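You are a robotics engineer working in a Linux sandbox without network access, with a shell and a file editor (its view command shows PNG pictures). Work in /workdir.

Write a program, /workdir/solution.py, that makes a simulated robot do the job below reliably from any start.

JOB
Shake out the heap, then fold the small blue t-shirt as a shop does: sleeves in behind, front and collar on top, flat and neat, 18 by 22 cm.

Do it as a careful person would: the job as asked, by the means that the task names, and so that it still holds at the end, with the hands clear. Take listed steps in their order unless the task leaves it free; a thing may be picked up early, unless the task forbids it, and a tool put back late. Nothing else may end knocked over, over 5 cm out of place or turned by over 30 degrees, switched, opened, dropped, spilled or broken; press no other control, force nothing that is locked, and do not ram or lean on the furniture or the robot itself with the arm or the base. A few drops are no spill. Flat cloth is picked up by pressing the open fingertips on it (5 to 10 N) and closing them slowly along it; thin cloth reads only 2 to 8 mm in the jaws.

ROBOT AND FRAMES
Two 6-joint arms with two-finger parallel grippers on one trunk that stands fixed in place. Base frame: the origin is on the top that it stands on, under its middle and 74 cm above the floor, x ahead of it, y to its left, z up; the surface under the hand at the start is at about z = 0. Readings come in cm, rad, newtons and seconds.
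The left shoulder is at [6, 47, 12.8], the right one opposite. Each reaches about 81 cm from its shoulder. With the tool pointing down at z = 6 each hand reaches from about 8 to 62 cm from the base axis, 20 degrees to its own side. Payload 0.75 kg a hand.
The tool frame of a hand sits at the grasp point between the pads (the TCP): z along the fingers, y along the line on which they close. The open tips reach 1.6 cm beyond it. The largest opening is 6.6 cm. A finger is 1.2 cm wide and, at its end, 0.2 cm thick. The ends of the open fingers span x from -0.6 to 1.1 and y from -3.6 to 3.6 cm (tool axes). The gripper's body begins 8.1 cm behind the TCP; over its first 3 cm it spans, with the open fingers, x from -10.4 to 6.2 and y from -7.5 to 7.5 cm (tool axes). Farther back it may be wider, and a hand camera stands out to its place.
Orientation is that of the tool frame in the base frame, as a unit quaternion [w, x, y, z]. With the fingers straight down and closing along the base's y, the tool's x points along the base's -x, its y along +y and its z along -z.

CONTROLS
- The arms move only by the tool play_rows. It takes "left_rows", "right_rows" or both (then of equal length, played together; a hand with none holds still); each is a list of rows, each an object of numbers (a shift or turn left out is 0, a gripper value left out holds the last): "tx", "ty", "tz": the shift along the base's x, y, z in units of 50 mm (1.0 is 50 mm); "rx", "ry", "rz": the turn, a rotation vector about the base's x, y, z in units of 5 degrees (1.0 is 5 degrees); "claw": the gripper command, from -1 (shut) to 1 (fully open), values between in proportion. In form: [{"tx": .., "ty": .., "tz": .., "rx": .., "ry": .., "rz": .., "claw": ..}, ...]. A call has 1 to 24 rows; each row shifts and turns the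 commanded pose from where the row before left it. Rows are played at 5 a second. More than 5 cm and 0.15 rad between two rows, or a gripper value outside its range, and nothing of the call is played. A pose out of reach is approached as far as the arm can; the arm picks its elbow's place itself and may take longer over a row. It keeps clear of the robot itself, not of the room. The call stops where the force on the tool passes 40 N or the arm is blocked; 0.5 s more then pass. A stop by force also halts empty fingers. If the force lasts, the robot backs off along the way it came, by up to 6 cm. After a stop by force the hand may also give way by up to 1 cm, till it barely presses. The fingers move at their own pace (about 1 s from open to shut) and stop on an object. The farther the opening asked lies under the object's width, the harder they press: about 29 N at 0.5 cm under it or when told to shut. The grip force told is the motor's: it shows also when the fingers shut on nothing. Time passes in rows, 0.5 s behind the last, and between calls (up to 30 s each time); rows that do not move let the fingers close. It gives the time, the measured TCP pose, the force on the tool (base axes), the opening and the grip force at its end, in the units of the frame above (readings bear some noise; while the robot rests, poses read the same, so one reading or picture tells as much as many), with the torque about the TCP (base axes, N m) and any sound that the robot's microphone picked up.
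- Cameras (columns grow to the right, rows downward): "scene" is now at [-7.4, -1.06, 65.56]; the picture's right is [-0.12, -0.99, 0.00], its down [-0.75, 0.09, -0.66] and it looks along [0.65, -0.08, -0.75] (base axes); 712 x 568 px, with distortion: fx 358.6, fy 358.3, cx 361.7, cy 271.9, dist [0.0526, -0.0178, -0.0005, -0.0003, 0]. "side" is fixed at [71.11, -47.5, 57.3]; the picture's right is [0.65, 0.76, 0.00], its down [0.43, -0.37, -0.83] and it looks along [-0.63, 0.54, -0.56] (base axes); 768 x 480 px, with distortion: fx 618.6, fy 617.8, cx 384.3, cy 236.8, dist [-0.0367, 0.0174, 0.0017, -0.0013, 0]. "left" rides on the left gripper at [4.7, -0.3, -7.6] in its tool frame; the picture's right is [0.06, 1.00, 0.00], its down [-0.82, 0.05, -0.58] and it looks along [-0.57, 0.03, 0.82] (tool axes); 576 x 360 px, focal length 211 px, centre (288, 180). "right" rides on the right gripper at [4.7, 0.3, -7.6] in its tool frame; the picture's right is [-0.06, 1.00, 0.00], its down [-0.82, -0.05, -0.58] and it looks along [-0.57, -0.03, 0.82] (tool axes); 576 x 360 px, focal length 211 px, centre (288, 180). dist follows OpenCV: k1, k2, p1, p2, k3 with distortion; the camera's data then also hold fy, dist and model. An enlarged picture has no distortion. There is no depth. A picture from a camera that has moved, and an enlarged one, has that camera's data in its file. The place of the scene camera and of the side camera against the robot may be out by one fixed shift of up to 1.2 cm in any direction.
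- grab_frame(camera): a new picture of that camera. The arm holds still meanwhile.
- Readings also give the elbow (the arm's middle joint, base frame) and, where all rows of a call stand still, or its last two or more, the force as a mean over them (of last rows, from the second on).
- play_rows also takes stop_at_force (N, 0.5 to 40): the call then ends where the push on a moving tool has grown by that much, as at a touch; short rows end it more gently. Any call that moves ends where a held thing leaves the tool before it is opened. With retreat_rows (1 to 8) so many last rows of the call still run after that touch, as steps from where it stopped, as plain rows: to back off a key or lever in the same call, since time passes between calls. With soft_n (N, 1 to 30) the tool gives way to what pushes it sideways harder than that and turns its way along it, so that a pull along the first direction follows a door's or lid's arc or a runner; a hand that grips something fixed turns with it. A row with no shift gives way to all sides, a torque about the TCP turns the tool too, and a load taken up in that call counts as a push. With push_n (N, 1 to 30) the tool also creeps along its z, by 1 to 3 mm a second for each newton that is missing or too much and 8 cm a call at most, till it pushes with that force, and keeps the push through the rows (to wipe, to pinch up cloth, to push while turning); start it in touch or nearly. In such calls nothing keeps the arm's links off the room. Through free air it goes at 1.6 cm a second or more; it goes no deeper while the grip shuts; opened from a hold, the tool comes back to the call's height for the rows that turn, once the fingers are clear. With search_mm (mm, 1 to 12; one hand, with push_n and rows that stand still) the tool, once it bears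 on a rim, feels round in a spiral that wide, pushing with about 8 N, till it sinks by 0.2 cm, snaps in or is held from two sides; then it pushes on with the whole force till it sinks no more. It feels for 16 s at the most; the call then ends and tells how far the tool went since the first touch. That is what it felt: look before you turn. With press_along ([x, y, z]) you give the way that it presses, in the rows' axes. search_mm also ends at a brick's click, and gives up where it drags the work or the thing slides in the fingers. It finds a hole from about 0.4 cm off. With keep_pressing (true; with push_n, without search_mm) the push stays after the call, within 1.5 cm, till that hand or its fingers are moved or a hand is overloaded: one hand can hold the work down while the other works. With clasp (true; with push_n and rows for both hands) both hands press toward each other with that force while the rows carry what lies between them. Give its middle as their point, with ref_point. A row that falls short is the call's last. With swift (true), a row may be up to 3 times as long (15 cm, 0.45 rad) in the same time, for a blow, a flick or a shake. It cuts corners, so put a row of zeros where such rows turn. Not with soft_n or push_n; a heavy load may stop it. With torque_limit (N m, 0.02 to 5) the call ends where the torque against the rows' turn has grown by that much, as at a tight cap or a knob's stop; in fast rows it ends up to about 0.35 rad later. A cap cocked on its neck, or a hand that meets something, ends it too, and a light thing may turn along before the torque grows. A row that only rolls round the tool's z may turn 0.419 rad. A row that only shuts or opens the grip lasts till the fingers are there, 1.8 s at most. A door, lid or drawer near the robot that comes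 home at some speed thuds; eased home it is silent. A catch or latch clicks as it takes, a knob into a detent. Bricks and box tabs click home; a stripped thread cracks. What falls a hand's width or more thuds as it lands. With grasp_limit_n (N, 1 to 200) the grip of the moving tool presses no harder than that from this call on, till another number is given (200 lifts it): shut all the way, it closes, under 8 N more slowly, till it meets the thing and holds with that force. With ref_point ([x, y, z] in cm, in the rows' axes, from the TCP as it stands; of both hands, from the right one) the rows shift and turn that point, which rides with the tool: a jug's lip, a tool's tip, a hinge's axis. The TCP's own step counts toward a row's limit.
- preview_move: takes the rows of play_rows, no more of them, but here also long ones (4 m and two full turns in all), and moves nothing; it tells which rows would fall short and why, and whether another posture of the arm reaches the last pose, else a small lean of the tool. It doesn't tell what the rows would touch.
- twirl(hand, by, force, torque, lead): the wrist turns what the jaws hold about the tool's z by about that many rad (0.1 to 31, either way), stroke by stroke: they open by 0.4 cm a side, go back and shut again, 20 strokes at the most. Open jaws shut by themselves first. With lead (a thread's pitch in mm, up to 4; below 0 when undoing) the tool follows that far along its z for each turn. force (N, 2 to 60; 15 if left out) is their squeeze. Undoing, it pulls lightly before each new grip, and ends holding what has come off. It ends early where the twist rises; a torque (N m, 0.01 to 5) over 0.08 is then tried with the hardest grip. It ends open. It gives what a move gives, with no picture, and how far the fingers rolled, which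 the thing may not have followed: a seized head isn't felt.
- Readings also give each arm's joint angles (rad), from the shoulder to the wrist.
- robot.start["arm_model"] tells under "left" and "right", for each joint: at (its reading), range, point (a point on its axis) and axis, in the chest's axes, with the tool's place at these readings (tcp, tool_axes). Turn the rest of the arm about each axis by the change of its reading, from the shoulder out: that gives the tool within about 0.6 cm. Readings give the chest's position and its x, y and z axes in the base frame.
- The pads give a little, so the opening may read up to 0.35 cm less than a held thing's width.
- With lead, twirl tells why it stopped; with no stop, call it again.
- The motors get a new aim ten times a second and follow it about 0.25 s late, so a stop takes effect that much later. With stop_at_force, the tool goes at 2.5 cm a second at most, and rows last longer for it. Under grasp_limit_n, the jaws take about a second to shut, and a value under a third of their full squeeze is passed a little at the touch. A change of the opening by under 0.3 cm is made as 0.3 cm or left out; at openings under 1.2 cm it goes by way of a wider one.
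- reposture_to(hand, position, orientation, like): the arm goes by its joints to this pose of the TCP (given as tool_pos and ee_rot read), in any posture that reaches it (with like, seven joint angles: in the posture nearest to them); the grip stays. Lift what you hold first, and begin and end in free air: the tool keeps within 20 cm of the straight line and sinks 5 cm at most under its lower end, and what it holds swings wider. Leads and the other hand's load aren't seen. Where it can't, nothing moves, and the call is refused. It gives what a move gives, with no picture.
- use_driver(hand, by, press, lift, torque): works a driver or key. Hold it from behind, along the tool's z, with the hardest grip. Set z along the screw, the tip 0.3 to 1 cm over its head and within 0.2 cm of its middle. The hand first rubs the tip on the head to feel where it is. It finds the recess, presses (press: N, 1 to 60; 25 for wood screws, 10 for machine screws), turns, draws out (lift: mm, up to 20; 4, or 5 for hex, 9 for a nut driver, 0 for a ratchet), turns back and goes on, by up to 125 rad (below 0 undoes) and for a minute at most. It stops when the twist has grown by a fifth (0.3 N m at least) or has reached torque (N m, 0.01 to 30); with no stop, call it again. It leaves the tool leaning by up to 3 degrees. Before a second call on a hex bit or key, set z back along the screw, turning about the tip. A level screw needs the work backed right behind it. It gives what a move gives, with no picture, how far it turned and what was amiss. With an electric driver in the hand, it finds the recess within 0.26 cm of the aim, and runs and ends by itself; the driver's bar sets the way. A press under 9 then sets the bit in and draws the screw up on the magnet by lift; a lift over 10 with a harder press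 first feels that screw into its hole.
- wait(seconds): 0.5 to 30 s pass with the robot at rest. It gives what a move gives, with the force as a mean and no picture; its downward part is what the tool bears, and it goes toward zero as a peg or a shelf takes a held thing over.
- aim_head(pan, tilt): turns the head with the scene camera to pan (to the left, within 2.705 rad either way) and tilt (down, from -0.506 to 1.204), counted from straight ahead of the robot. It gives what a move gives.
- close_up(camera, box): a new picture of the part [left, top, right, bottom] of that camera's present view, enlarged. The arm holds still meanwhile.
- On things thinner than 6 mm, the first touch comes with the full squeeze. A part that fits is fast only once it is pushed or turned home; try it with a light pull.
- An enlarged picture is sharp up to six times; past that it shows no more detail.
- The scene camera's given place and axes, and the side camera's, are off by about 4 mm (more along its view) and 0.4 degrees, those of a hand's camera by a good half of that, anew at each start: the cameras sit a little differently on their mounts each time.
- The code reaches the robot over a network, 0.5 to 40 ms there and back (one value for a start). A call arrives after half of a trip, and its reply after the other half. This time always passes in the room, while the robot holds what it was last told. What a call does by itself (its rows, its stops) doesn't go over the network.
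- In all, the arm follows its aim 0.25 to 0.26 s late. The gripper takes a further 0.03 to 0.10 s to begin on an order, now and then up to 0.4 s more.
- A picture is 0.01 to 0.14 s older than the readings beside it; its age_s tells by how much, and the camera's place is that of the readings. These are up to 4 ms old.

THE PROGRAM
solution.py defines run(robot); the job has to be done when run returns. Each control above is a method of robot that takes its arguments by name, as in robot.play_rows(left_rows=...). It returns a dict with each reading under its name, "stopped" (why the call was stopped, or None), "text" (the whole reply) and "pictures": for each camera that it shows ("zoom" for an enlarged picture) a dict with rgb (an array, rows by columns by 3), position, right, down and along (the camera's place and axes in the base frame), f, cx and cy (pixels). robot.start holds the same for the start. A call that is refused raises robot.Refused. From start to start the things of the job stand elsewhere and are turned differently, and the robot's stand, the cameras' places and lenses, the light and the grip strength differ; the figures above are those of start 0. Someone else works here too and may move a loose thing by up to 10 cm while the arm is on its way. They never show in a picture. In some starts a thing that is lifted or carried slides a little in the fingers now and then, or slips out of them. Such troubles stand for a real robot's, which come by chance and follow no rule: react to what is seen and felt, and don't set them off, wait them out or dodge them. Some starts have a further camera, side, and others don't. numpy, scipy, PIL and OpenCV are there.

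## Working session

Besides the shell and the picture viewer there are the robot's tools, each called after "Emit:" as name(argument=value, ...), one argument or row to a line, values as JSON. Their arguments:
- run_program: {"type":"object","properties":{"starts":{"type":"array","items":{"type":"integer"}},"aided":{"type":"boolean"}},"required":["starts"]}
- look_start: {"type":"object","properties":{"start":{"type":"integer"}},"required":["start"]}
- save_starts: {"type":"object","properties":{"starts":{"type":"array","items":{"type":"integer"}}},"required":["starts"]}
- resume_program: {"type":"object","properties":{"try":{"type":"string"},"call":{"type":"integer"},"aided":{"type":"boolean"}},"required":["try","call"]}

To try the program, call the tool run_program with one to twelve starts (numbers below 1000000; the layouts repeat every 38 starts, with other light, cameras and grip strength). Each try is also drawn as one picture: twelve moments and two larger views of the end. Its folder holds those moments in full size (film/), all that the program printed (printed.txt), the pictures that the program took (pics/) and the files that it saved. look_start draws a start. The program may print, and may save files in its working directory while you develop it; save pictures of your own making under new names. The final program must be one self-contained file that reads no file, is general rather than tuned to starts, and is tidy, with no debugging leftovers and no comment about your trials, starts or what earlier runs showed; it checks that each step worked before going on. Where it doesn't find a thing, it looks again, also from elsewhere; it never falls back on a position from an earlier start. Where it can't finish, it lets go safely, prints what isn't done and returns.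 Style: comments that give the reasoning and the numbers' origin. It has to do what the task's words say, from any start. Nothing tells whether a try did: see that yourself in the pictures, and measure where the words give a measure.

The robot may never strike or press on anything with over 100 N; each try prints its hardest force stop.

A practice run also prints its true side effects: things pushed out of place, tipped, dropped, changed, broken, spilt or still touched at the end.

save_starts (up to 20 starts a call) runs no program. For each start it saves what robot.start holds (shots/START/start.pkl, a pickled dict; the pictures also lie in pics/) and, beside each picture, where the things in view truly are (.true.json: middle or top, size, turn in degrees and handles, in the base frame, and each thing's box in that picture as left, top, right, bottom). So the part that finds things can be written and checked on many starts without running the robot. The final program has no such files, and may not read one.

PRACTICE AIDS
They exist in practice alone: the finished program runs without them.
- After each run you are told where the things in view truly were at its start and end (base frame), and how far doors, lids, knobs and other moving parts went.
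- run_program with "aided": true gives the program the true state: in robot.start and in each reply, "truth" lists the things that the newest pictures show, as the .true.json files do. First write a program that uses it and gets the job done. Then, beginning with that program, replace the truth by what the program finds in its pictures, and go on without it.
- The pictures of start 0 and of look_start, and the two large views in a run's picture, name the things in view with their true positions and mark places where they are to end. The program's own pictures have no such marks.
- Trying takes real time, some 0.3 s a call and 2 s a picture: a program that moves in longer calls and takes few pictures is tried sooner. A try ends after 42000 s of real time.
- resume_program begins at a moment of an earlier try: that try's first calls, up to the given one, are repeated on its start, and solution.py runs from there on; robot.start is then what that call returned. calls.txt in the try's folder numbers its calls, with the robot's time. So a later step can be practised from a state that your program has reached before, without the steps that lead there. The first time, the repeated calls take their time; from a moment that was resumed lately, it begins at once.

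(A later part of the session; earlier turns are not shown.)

View /workdir/v/hangset.png

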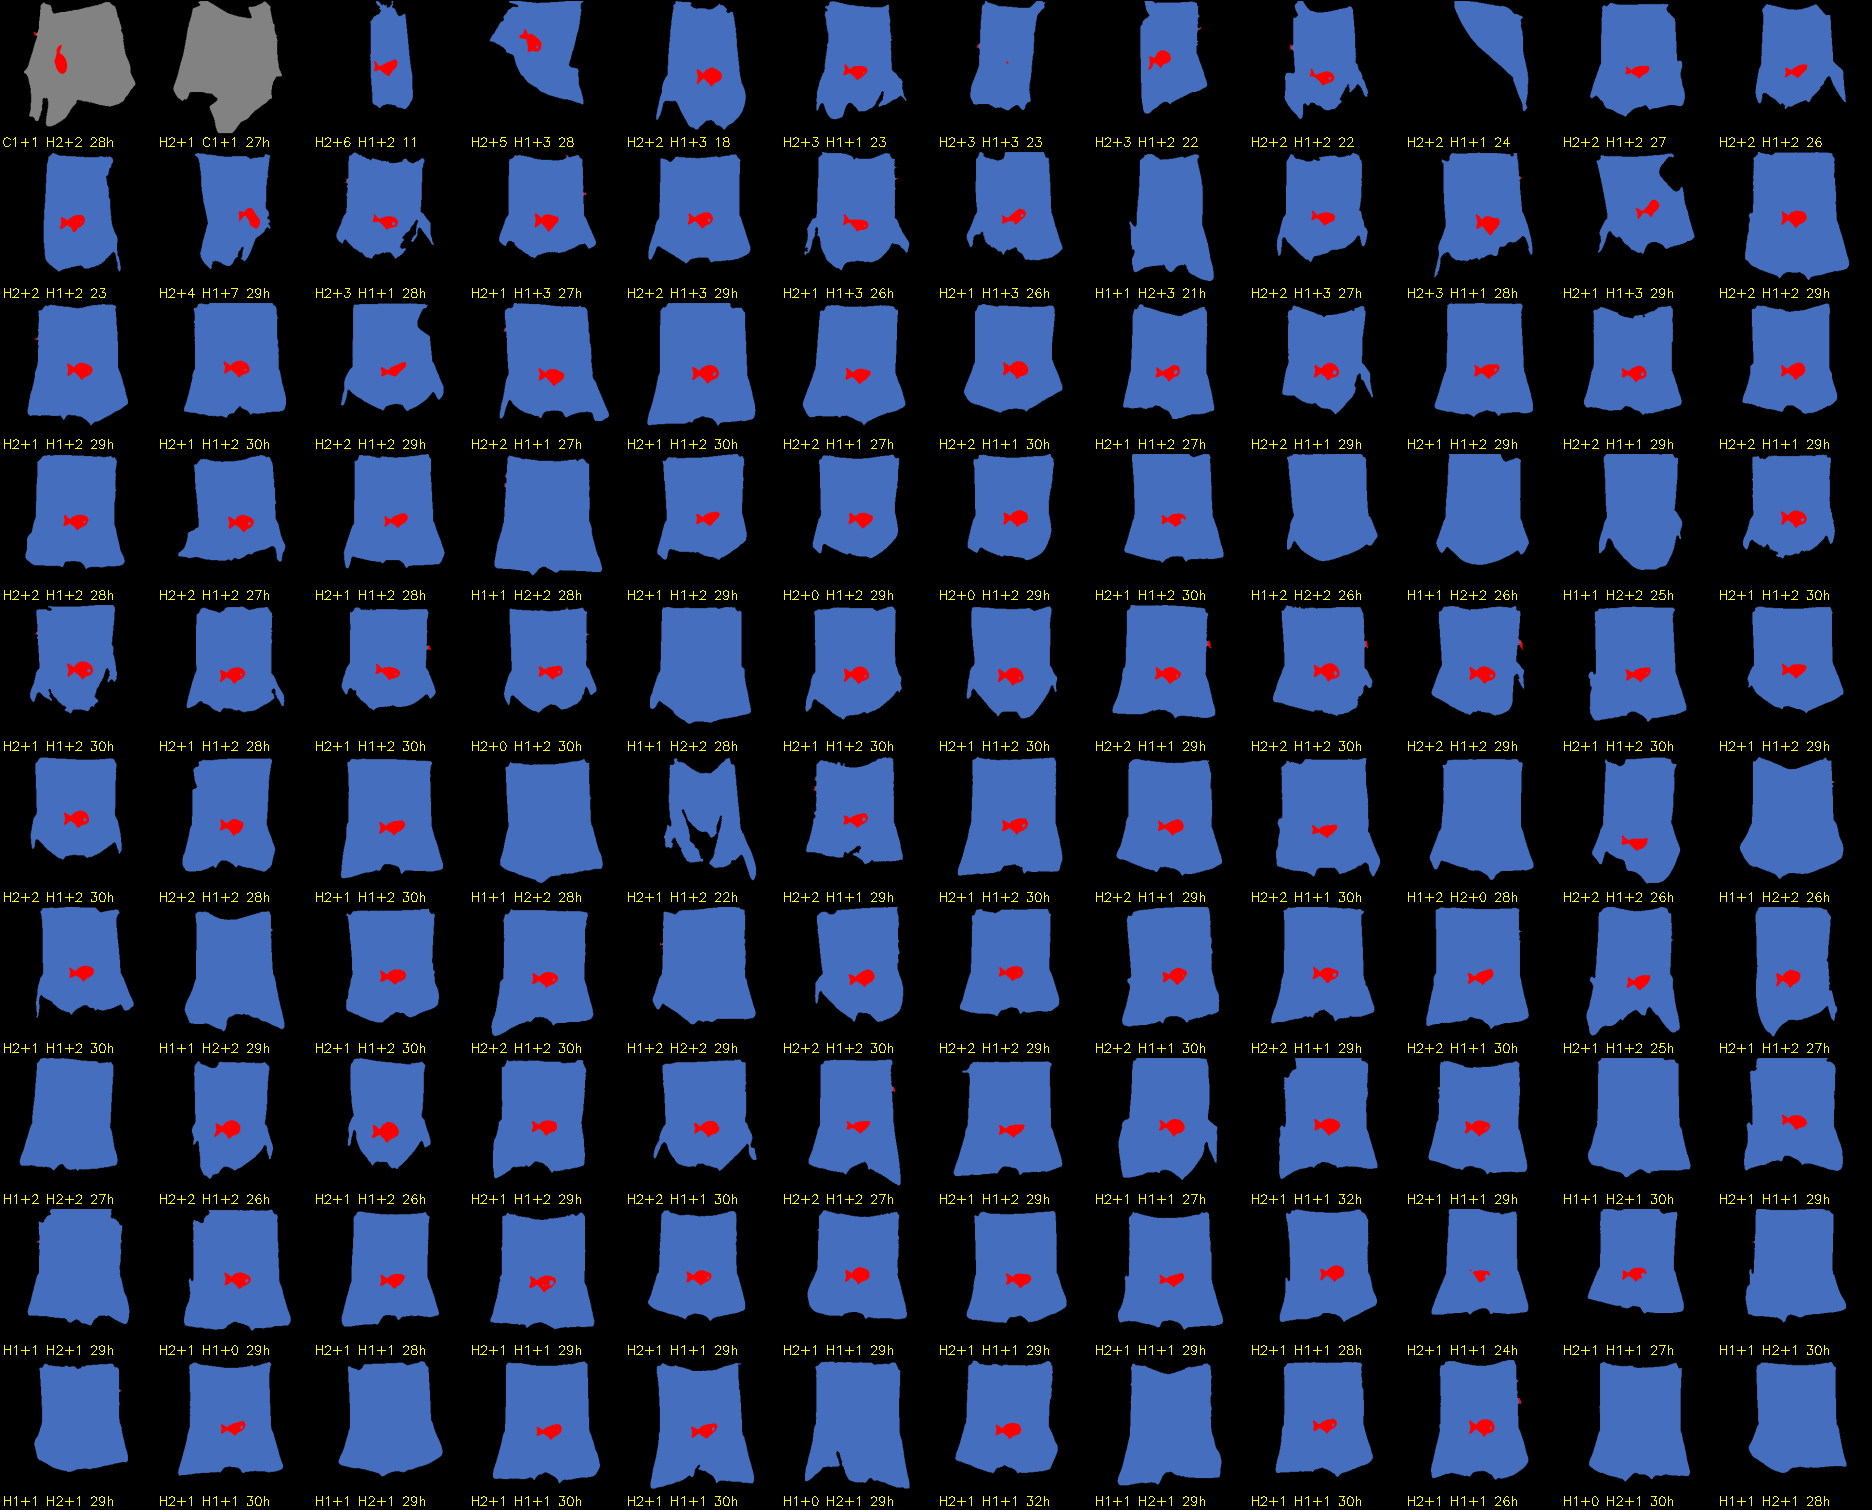

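```bash
cd /workdir && sed -n 1,470p src/main.py
```

```text
"""Shake out a heaped T-shirt and fold it as a shop does: sleeves behind, front and collar on top, 18 by 22 cm.

1. Two free ends of the heap are lifted and shaken. The cloth is drawn out over the table, and one hand at a time
   moves on to the end farthest from the other, till the hem shows. Held by the hem's corners with its print toward
   the robot, the shirt is flung out and settles flat on its face, the collar away from the robot.
2. Each side goes onto the back with its sleeve. Then the shoulders are carried over onto the hem, which halves the
   length and turns the front and the collar up.
3. The package is patted flat and measured. If it is not right, it is shaken out and folded anew.

Lengths are in cm, angles in rad and places in the base frame, unless said otherwise.
"""
from collections import namedtuple

import cv2
import numpy as np
from scipy import ndimage
from scipy.spatial.transform import Rotation

V = {}  #DEV
def LOG(*a):  #DEV
    with open("log.txt", "a") as f:  #DEV
        print(*[np.round(x, 2).tolist() if isinstance(x, (np.ndarray, float, np.floating)) else x for x in a], file=f)  #DEV
# The shirt's measures when flat. From the hem, its armpits are at 26 and its cuffs' tips at 32, 24 off the middle.
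BODY, LENGTH = 31.5, 43.5
WIDE, LONG = 18.0, 22.0  # the package asked for
REDO_TILL, GIVE_UP = 480, 640  # s; one round of shaking out and folding takes about 170

HANDS = ("left", "right")
SIDE = {"left": 1, "right": -1}
HAND = {1: "left", -1: "right"}
UP = np.array([0.0, 0.0, 1.0])


class Mishap(Exception):
    """A step did not work; the hands let go and the shirt is looked at afresh."""


# ---------------------------------------------------------------- geometry

def norm(v):
    return np.linalg.norm(v, axis=-1)


def unit(v):
    return v / np.maximum(norm(v), 1e-9)[..., None]


def wrap(angle):
    return (angle + np.pi) % (2 * np.pi) - np.pi


def bearing(v):
    return np.arctan2(v[..., 1], v[..., 0])


def flat(angle):
    """Level unit vectors with these bearings."""
    return np.stack([np.cos(angle), np.sin(angle), np.zeros_like(angle)], -1)


def level(point, z):
    """The point put at height z."""
    return np.array([point[0], point[1], z], float)


def spin(vectors):
    """The matrices of these rotation vectors."""
    vectors = np.asarray(vectors, float)
    return Rotation.from_rotvec(vectors.reshape(-1, 3)).as_matrix().reshape(vectors.shape + (3,))


def turns_between(matrices):
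    """The rotation vectors that lead from each matrix to the next."""
    return Rotation.from_matrix(matrices[1:] @ matrices[:-1].transpose(0, 2, 1)).as_rotvec()


def mesh(*axes):
    return np.meshgrid(*axes, indexing="ij")


def lattice(xs, ys):
    """The points of a level grid at z = 0."""
    return np.stack(mesh(xs, ys, [0.0]), -1)[:, :, 0]


def arch(start, end, rise):
    """Places along half an ellipse whose height is that share of its length."""
    t = np.linspace(0, np.pi, 13)[1:, None]
    return start + (end - start) * (1 - np.cos(t)) / 2 + rise * norm(end - start) * np.sin(t) * UP


class Frame:
    """Axes on the table: u runs from the hem toward the collar, w to its left."""

    def __init__(self, origin, angle):
        self.origin, self.angle = level(origin, 0), float(angle)
        self.u, self.w = flat(self.angle), flat(self.angle + np.pi / 2)

    def at(self, u, w, z=0.0):
        u, w, z = (np.asarray(a, float)[..., None] for a in (u, w, z))
        return self.origin + u * self.u + w * self.w + z * UP

    def of(self, points):
        return (points - self.origin) @ self.u, (points - self.origin) @ self.w


# ---------------------------------------------------------------- the arms

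# Both hands work close to each other, to the post and to the end of their reach, so poses are chosen on a light
# model of the arms. A pose is a tip (the point between the fingertips) and a turn (the tool's axes as columns).
# The shoulders and the fingers' length beyond the TCP are the data sheet's, the links' lengths the arm model's.
SHOULDER = {h: np.array([6.0, 47.0 * SIDE[h], 12.8]) for h in HANDS}
UPPER, FORE, WRIST, FINGER = 30.6, 30.0, 20.0, 1.6
DOWN = np.diag([-1.0, 1.0, -1.0])  # the turn with the fingers straight down, closing along y
# Balls (x, y, z, radius) in tool axes from the tip: the fingers, the data sheet's gripper body, camera and wrist.
GRIPPER = np.array([[0, 0, -1.6, 1.2], [0, 0, -4.6, 2.6], [0, -2.5, -7.6, 2.5], [0, 2.5, -7.6, 2.5],
                    [0, -5.2, -11.4, 2.8], [0, 5.2, -11.4, 2.8], [0, 0, -11.6, 4], [-7.6, 0, -12.6, 3.6],
                    [4.2, 0, -10.6, 2.4], [0, 0, -16.6, 3.8], [0, 0, -21.6, 3.8]])
# Balls round the post, which rises from the origin toward the head, and round the arms' two mounts.
FIXTURES = np.array([[0, 0, 2, 5.5], [-0.8, 0, 8, 3.7], [-2, 0, 14, 3.6], [-3.3, 0, 20, 3.6], [-4.6, 0, 26, 3.6],
                     [-6, 0, 32, 3.6], [6, 47, 5, 9.5], [6, -47, 5, 9.5]])
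SLACK = 1.2  # how far a hand may be from where it is read; twice that is kept between the two arms


def heading(hand, tip):
    return bearing(tip - SHOULDER[hand])


def posture(hand, tip, turn):
    """(how far a pose lies beyond the joints' ranges, the elbow's place)."""
    def along(a, b):
        return (a * b).sum(-1)

    wrist = tip - (WRIST + FINGER) * turn[..., 2] - SHOULDER[hand]
    far, out = norm(wrist), flat(bearing(wrist))
    span = np.clip(far, 8, UPPER + FORE - 0.01)
    upper = np.arccos(wrist[..., 2] / far) - np.arccos((UPPER**2 + span**2 - FORE**2) / (2 * UPPER * span))
    elbow = UPPER * (np.sin(upper)[..., None] * out + np.cos(upper)[..., None] * UP)
    fore, across = unit(wrist - elbow), np.cross(UP, out)
    pitch = np.arccos(np.clip(along(fore, turn[..., 2]), -1, 1))
    twist = np.arctan2(along(across, turn[..., 2]), along(np.cross(across, fore), turn[..., 2]))
    roll = np.arctan2(along(fore, turn[..., 1]), -along(fore, turn[..., 0]))
    # The limits lie a little inside the arm model's ranges, and clear of a straight elbow or wrist.
    beyond = [(far - (UPPER + FORE - SLACK)) / WRIST, (14 - far) / WRIST, upper - 1.35, pitch - 2.1, 0.25 - pitch,
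              abs(twist) - 2.0, abs(roll) - 2.5]
    return np.maximum(beyond, 0).sum(0), SHOULDER[hand] + elbow


def spheres(hand, tip, turn):
    """Balls (x, y, z, radius) that cover the gripper and the forearm, which is as thick as the wrist."""
    centres = np.asarray(tip)[..., None, :] + GRIPPER[:, :3] @ np.swapaxes(turn, -1, -2)
    wrist, elbow = centres[..., -1:, :], posture(hand, tip, turn)[1][..., None, :]
    centres = np.concatenate([centres, wrist + np.linspace(1 / 6, 1, 6)[:, None] * (elbow - wrist)], -2)
    radii = np.broadcast_to(np.r_[GRIPPER[:, 3], [GRIPPER[-1, 3]] * 6][:, None], centres.shape[:-1] + (1,))
    return np.concatenate([centres, radii], -1)


def gap(a, b):
    """The least room between two sets of balls."""
    a, b = a[..., :, None, :], b[..., None, :, :]
    return (norm(a[..., :3] - b[..., :3]) - a[..., 3] - b[..., 3]).min((-1, -2))


def join(angles):
    """The tool's turn from (tilt about x, tilt about y, yaw)."""
    angles = np.asarray(angles, float)
    return spin(angles * [1, 1, 0]) @ spin(angles * UP) @ DOWN


def split(hand, tip, turn):
    """The inverse of join, with the yaw on the side that the wrist can pass through."""
    tilt = unit(np.cross(turn[:, 2], UP)) * np.arccos(np.clip(-turn[2, 2], -1, 1))
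    yaw, ahead = bearing(-(spin(-tilt) @ turn)[:, 0]), heading(hand, tip)
    return np.array([tilt[0], tilt[1], ahead + wrap(yaw - ahead)])


def within_reach(hand, tips, angles):
    """The turns for a path, each leaned in the arm's plane as little as its reach needs."""
    ahead, leans = heading(hand, tips), np.arange(-0.9, 1.5, 0.03)
    angles = np.c_[angles[:, :2], ahead + np.clip(angles[:, 2] - ahead, -2.4, 2.4)]  # inside the roll's limit
    turns = spin(flat(ahead - np.pi / 2)[:, None] * leans[:, None]) @ join(angles)[:, None]
    best = np.argmin(50 * posture(hand, tips[:, None], turns)[0] + abs(leans), 1)
    return turns[np.arange(len(tips)), best]


def best_turns(options, obstacles=FIXTURES):
    """(cost, turns) of the cheapest poses that are in reach and clear; options: hand -> (tip, turns, costs)."""
    kept = []
    for hand, (tip, turns, costs) in options.items():
        balls = spheres(hand, tip, turns)
        fine = (posture(hand, tip, turns)[0] == 0) & (gap(balls, obstacles) > SLACK)
        fine &= (balls[:, 2:, 2] - balls[:, 2:, 3]).min(1) > 1  # only the fingers come down to the table
        order = np.flatnonzero(fine)[np.argsort(costs[fine])][:250]
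        if not len(order):
            return np.inf, None
        kept.append((costs[order], turns[order], balls[order]))
    if len(kept) == 1:
        return kept[0][0][0], dict.fromkeys(options, kept[0][1][0])
    best, (costs, turns, balls) = (np.inf, None), kept[1]
    for cost, turn, own in zip(*kept[0]):
        if cost + costs[0] >= best[0]:
            break
        free = np.flatnonzero(gap(balls, own) > 2 * SLACK)
        if len(free) and cost + costs[free[0]] < best[0]:
            best = cost + costs[free[0]], dict(zip(options, (turn, turns[free[0]])))
    return best


# point: between the fingertips; closing: the bearing of the line on which they close; inward: where more cloth
# lies, for a second try; finger: from point to the fingertip whose place matters; later: the roll still to come.
Grip = namedtuple("Grip", "point closing inward opening finger later", defaults=(np.zeros(3), 0.0))


def tip_grip(corner, depth, opening):
    """The fingers stand astride a pointed end."""
    return Grip(corner.point + depth * corner.inward, bearing(corner.inward) + np.pi / 2, corner.inward, opening)


def edge_grip(edge, across, depth, inward, later=0.0):
    """One fingertip lands on the cloth, depth inside its edge, the other on the table just beyond it."""
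    opening = depth + SLACK
    return Grip(edge + (depth - opening / 2) * across, bearing(across), unit(inward), opening,
                opening / 2 * across, later)


def finger_of(grip, turns):
    """From the tip to the fingertip that lands on the cloth."""
    closing = turns[..., 1]
    return closing * np.copysign(norm(grip.finger), closing @ grip.finger)[..., None]


def spot_of(grip, turns):
    """The tip's place on the table that brings this fingertip to its spot, however the hand is turned."""
    return (grip.point + grip.finger - finger_of(grip, turns)) * [1, 1, 0]


def plan_pinch(grips, obstacles):
    """(cost, turns) for pinching: both fingertips level, so the tool leans only about the closing line."""
    options = {}
    for hand, grip in grips.items():
        yaw, lean = (a.ravel() for a in mesh(np.radians(np.arange(0, 360, 15)), np.radians(np.arange(-48, 49, 4))))
        off = wrap(2 * yaw) / 2
        yaw = yaw + grip.closing + np.pi / 2
        turns = join(yaw[:, None] * UP) @ spin(lean[:, None] * [0, 1, 0])
        roll = wrap(yaw - heading(hand, grip.point))
        # Upright fingers matter most, then the closing line, least the wrist's room to roll now and later.
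        costs = 1.5 * lean**2 + 0.6 * off**2 + 0.03 * roll**2 + 0.06 * (roll + grip.later)**2
        # Near its shoulder the soft arm tips in its own plane under a push, which would raise one fingertip.
        radial = (grip.point - SHOULDER[hand]) * [1, 1, 0]
        costs += 2 * (turns[..., 1] @ unit(radial))**2 * np.clip((36 - norm(radial)) / 8, 0, 1)
        spots = spot_of(grip, turns)
        high = posture(hand, spots + 4 * UP, turns)[0] == 0  # the hand must also be able to hover there
        options[hand] = spots[high], turns[high], costs[high]
    return best_turns(options, obstacles)


def plan_carry(tips, wishes):
    """Turns near the wished ones for holding cloth at these places."""
    steps = np.stack([a.ravel() for a in mesh(*[np.arange(-0.9, 0.91, 0.15)] * 2, np.arange(-1.2, 1.21, 0.3))], -1)
    changes, costs = join(steps) @ DOWN, steps**2 @ [1, 1, 0.5]
    return best_turns({h: (tips[h], changes @ wishes[h], costs) for h in tips})[1] or wishes


# A stretch of a move. step: cm a row; tips: a place or a list of places for each hand; turns, openings: at its end.
Leg = namedtuple("Leg", "step tips turns openings", defaults=(None, None))
FAST = 4.6  # just under the 5 cm of a plain row
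FREE = 8.0  # empty hands in free air take swift rows
SAMPLES = 61  # places worked out along a stretch
ROW = ("tx", "ty", "tz", "rx", "ry", "rz")  # in units of 5 cm and 5 degrees
JAWS = 6.6  # the largest opening


def claw(opening):
    return min(2 * opening / JAWS - 1, 1)


class Rig:
    """The robot, steered by the place of the fingertips."""

    def __init__(self, robot):
        self.robot, self.now = robot, dict(robot.start)
        self.bias = np.zeros(3)  # from where the scene camera sees a thing to where the hands find it
        self.n = 0  #DEV

    def turn(self, hand):
        return Rotation.from_quat(np.roll(self.now[hand + "_ee_rot"], -1)).as_matrix()

    def tip(self, hand):
        return np.array(self.now[hand + "_tool_pos"]) + FINGER * self.turn(hand)[:, 2]

    def balls(self, hand):
        return spheres(hand, self.tip(hand), self.turn(hand))

    def width(self, hand):
        return self.now[hand + "_gripper_width"]

    def holds(self, hand):
        """Empty jaws shut to 0, while a single layer keeps them 0.3 mm open and a bunch up to 18."""
        return 0.02 < self.width(hand) < 1.8 and self.now[hand + "_gripper_force"] > 1

    def play(self, rows, **options):
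        """Play the rows, 24 to a call; False if a call was stopped."""
        for first in range(0, len(next(iter(rows.values()))), 24):
            part = {h + "_rows": r[first:first + 24] for h, r in rows.items()}
            self.now.update(self.robot.play_rows(**part, **options))
            self.n += 1; r = self.now  #DEV
            LOG(f"  [{self.n}] t={r['t']} rows={len(next(iter(rows.values())))} stop={r['stopped']}", *[f"{h[0].upper()} {np.round(self.tip(h), 1).tolist()} F{r[h + '_contact_force']} w{r[h + '_gripper_width']} g{r[h + '_gripper_force']}" for h in rows])  #DEV
            for line in r["text"].split("\n"):  #DEV
                if not line.startswith(("t:", "left_", "right_", "chest", "head pan", "left joints", "right joints")): LOG("     |", line)  #DEV
            if self.now["stopped"]:
                return False
        return True

    def apart(self, tips, angles):
        """The turns along a stretch. Its places are bent aside where an arm would near the other or the post."""
        inner = np.minimum(6 - abs(np.linspace(-6, 6, SAMPLES)), 1)  # the stretch's ends stay as planned

        def shove(room):
            # A moving arm trails its aim, so it gets 3 cm of room, except near an end that was planned with less.
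            lack = np.maximum(np.minimum(3.0, min(room[0], room[-1]) + 2 * inner) - room, 0)
            return (ndimage.gaussian_filter1d(ndimage.maximum_filter1d(lack, 15), 3) * inner)[:, None]

        for tries in range(4, -1, -1):
            turns = {h: within_reach(h, tips[h], angles[h]) for h in tips}
            poses = {h: (tips[h], turns[h]) if h in tips else (self.tip(h), self.turn(h)) for h in HANDS}
            balls = {h: spheres(h, *poses[h]) for h in HANDS}
            away = shove(gap(balls["left"], balls["right"])) * unit((poses["left"][0] - poses["right"][0]) * [1, 1, 0])
            bends = {h: SIDE[h] * away / len(tips) + shove(gap(balls[h], FIXTURES)) * flat(0.0) for h in tips}
            if not tries or max(abs(bend).max() for bend in bends.values()) < 0.2:
                return turns
            tips.update({h: tips[h] + bends[h] for h in tips})

    def move(self, *legs):
        """Follow the legs from the measured pose without a halt between them; False if a call was stopped."""
        hands, swift = list(legs[0].tips), any(leg.step > FAST for leg in legs)
        rows = {h: [] for h in hands}
        pose = {h: (self.tip(h), self.turn(h)) for h in hands}
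        aim = {h: split(h, *pose[h]) for h in hands}
        t = np.linspace(0, 1, SAMPLES)
        for leg in legs:
            tips, angles, paths, effort = {}, {}, {}, 0
            for h in hands:
                marks = np.vstack([pose[h][0], leg.tips[h]])
                tips[h] = np.stack([np.interp(t, np.linspace(0, 1, len(marks)), m) for m in marks.T], -1)
                start, aim[h] = aim[h], split(h, tips[h][-1], leg.turns[h]) if leg.turns else aim[h]
                angles[h] = start + t[:, None] * (aim[h] - start)
            # The hands keep step: rows are spaced by whichever shifts or turns more (the limits allow 0.03 rad a cm).
            for h, turns in self.apart(tips, angles).items():
                turns[0] = pose[h][1]
                paths[h], pose[h] = (tips[h] - FINGER * turns[..., 2], turns), (tips[h][-1], turns[-1])
                effort = np.maximum(effort, np.maximum(norm(np.diff(tips[h], axis=0)) / leg.step,
                                                       norm(turns_between(turns)) / (0.03 * max(leg.step, FAST))))
            effort = np.r_[0, np.cumsum(effort + 1e-6)]
            stops = np.interp(np.linspace(0, effort[-1], int(effort[-1] + 0.9) + 1), effort, np.arange(SAMPLES))
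            stops = np.unique(np.r_[np.round(stops), SAMPLES - 1].astype(int))
            moves = {h: np.c_[np.diff(p[stops], axis=0), turns_between(r[stops])] for h, (p, r) in paths.items()}
            # What still passes a row's limit (5 cm and 0.15 rad, three times that if swift) is cut up.
            parts = np.max([np.maximum(norm(m[:, :3]) / 4.99, norm(m[:, 3:]) / 0.149) for m in moves.values()], 0)
            parts = np.maximum(np.ceil(parts / (3 if swift else 1)), 1).astype(int)
            for h, m in moves.items():
                for step in np.repeat(m / parts[:, None], parts, 0):
                    row = dict(zip(ROW, (np.r_[step[:3], np.degrees(step[3:])] / 5).tolist()))
                    rows[h].append({**row, "claw": claw(leg.openings[h])} if leg.openings else row)
        LOG("  to", *[pose[h][0] for h in hands])  #DEV
        return self.play(rows, swift=swift)

    def release(self, hands, opening=3.0):
        """Open shut jaws, but not fully: wide fingers would push the cloth beside them."""
        shut = [h for h in hands if self.width(h) < 1.8 or self.now[h + "_gripper_force"] > 3]
        if shut:
            self.play({h: [{"claw": claw(max(opening, self.width(h) + 1.5))}] for h in shut})

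    def press(self, hands, force, rows, shut=False):
        """Let the fingertips creep down for so many rows till they press; then shut them along the cloth if asked."""
        grip = {"grasp_limit_n": 18} if shut else {}  # holds the shirt's weight many times over, even in the fling
        self.play({h: [{"tz": 0}] * rows + [{"claw": -1}] * shut for h in hands},
                  push_n=force, press_along=[0, 0, -1], **grip)

    def wait(self, seconds):
        self.now.update(self.robot.wait(seconds=seconds))
        self.n += 1  #DEV

    def plan(self, grips):
        """(cost, turns) for these grips, clear of an arm that has none; the turns are None if there is no way."""
        return plan_pinch(grips, np.vstack([FIXTURES] + [self.balls(h) for h in HANDS if h not in grips]))

    def head(self, pan, tilt):
        self.now.update(self.robot.aim_head(pan=pan, tilt=tilt))
        self.n += 1  #DEV

    def picture(self, camera="scene"):
        """A picture with the robot's own parts blacked out, so that they count as neither cloth nor table."""
        reply = self.robot.grab_frame(camera=camera)
        self.n += 1; LOG(f"  [{self.n}] pic", camera, reply.get("truth", "") if camera == "scene" else "")  #DEV
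        shot = dict(reply["pictures"][camera])
        shot["rgb"] = rgb = np.array(shot["rgb"], np.uint8, order="C")
        if camera == "scene":
            shot["position"] = self.bias + shot["position"]
            for ball in np.vstack([self.balls(h)[1:] for h in HANDS]):
                depth = (ball[:3] - shot["position"]) @ shot["along"]
                centre = tuple(int(c) for c in project(shot, ball[:3]))
                cv2.circle(rgb, centre, int(shot["f"] * (ball[3] + 0.5) / max(depth, 5)), (0, 0, 0), -1)
        else:
            half = self.width(camera) / 2 * self.turn(camera)[:, 1]
            for side in (1, -1):
                # A finger's outline in its own hand's camera, in pixels from its tip.
                outline = np.array([[-6, -7], [120, 22], [400, 45], [400, 300], [45, 300]]) * [side, 1]
                end = project(shot, self.tip(camera) + side * half)
                cv2.fillPoly(rgb, [(end + outline).astype(np.int32)], (0, 0, 0))
        return shot


# ---------------------------------------------------------------- seeing

# The cloth lies on a known plane, so pictures are resampled onto a grid on the table and measured in cm.
CELL = 0.2  # about one pixel of the scene camera
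GRID = lattice(np.arange(-12, 75, CELL), np.arange(-50, 50, CELL))
NAP = 0.5 * UP  # the height of an edge of lying cloth
PRINT = 30.0  # cm2, the red print on the shirt's chest, which tells its front from its back


def project(shot, points):
    """The pixels of these points, by OpenCV's lens model; the clipping keeps points out of view out of the picture."""
    rays = points - np.asarray(shot["position"], float)
    depth = np.maximum(rays @ shot["along"], 1e-2)
    x, y = np.clip(rays @ shot["right"] / depth, -2, 2), np.clip(rays @ shot["down"] / depth, -2, 2)
    if shot.get("dist") is not None:
        k1, k2, p1, p2, k3 = shot["dist"]
        r2 = np.minimum(x * x + y * y, 2.5)
        stretch = 1 + k1 * r2 + k2 * r2**2 + k3 * r2**3
        x, y = (x * stretch + 2 * p1 * x * y + p2 * (r2 + 2 * x * x),
                y * stretch + p1 * (r2 + 2 * y * y) + 2 * p2 * x * y)
    return np.stack([shot["f"] * x + shot["cx"], shot.get("fy", shot["f"]) * y + shot["cy"]], -1)


def sample(shot, points):
    """The colours at these points, with the camera's grain smoothed out."""
    pixels = project(shot, points).astype(np.float32)
    return cv2.remap(cv2.GaussianBlur(shot["rgb"], (0, 0), 0.6), pixels[..., 0], pixels[..., 1], cv2.INTER_LINEAR)


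def largest(mask):
    labels, count = ndimage.label(mask)
    return labels == 1 + np.argmax(np.bincount(labels.ravel())[1:]) if count else mask


def is_blue(colours):
    """Blue leads red by 30 %, or by 42 levels where bright light pales it: more than a colour cast gives to grey."""
    r, g, b = np.moveaxis(colours.astype(float), -1, 0)
    return (b - r > np.minimum(0.3 * b + 4, 42)) & (g > r) & (b > g)


def is_bare(colours):
    """Wood or floor: neither bluish nor in deep shadow."""
    return (colours[..., 0] > 45) & (colours[..., 0] >= 0.95 * colours[..., 2])


View = namedtuple("View", "cloth front bare")


def see(shot, points=GRID + NAP):
    """What the picture shows at these points: the shirt, its red print, and what is surely not shirt."""
    colours = sample(shot, points)
    blue = ndimage.binary_opening(is_blue(colours))
    shirt = largest(ndimage.binary_closing(blue, iterations=2))
    hull = np.zeros(shirt.shape, np.uint8)
    if shirt.any():
        cv2.fillConvexPoly(hull, cv2.convexHull(cv2.findNonZero(shirt.astype(np.uint8))), 1)
    # Wood in the cloth's shadow is reddish too, but darker than the print, and has much less blue than green.
    r, g, b = np.moveaxis(colours.astype(float), -1, 0)
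```

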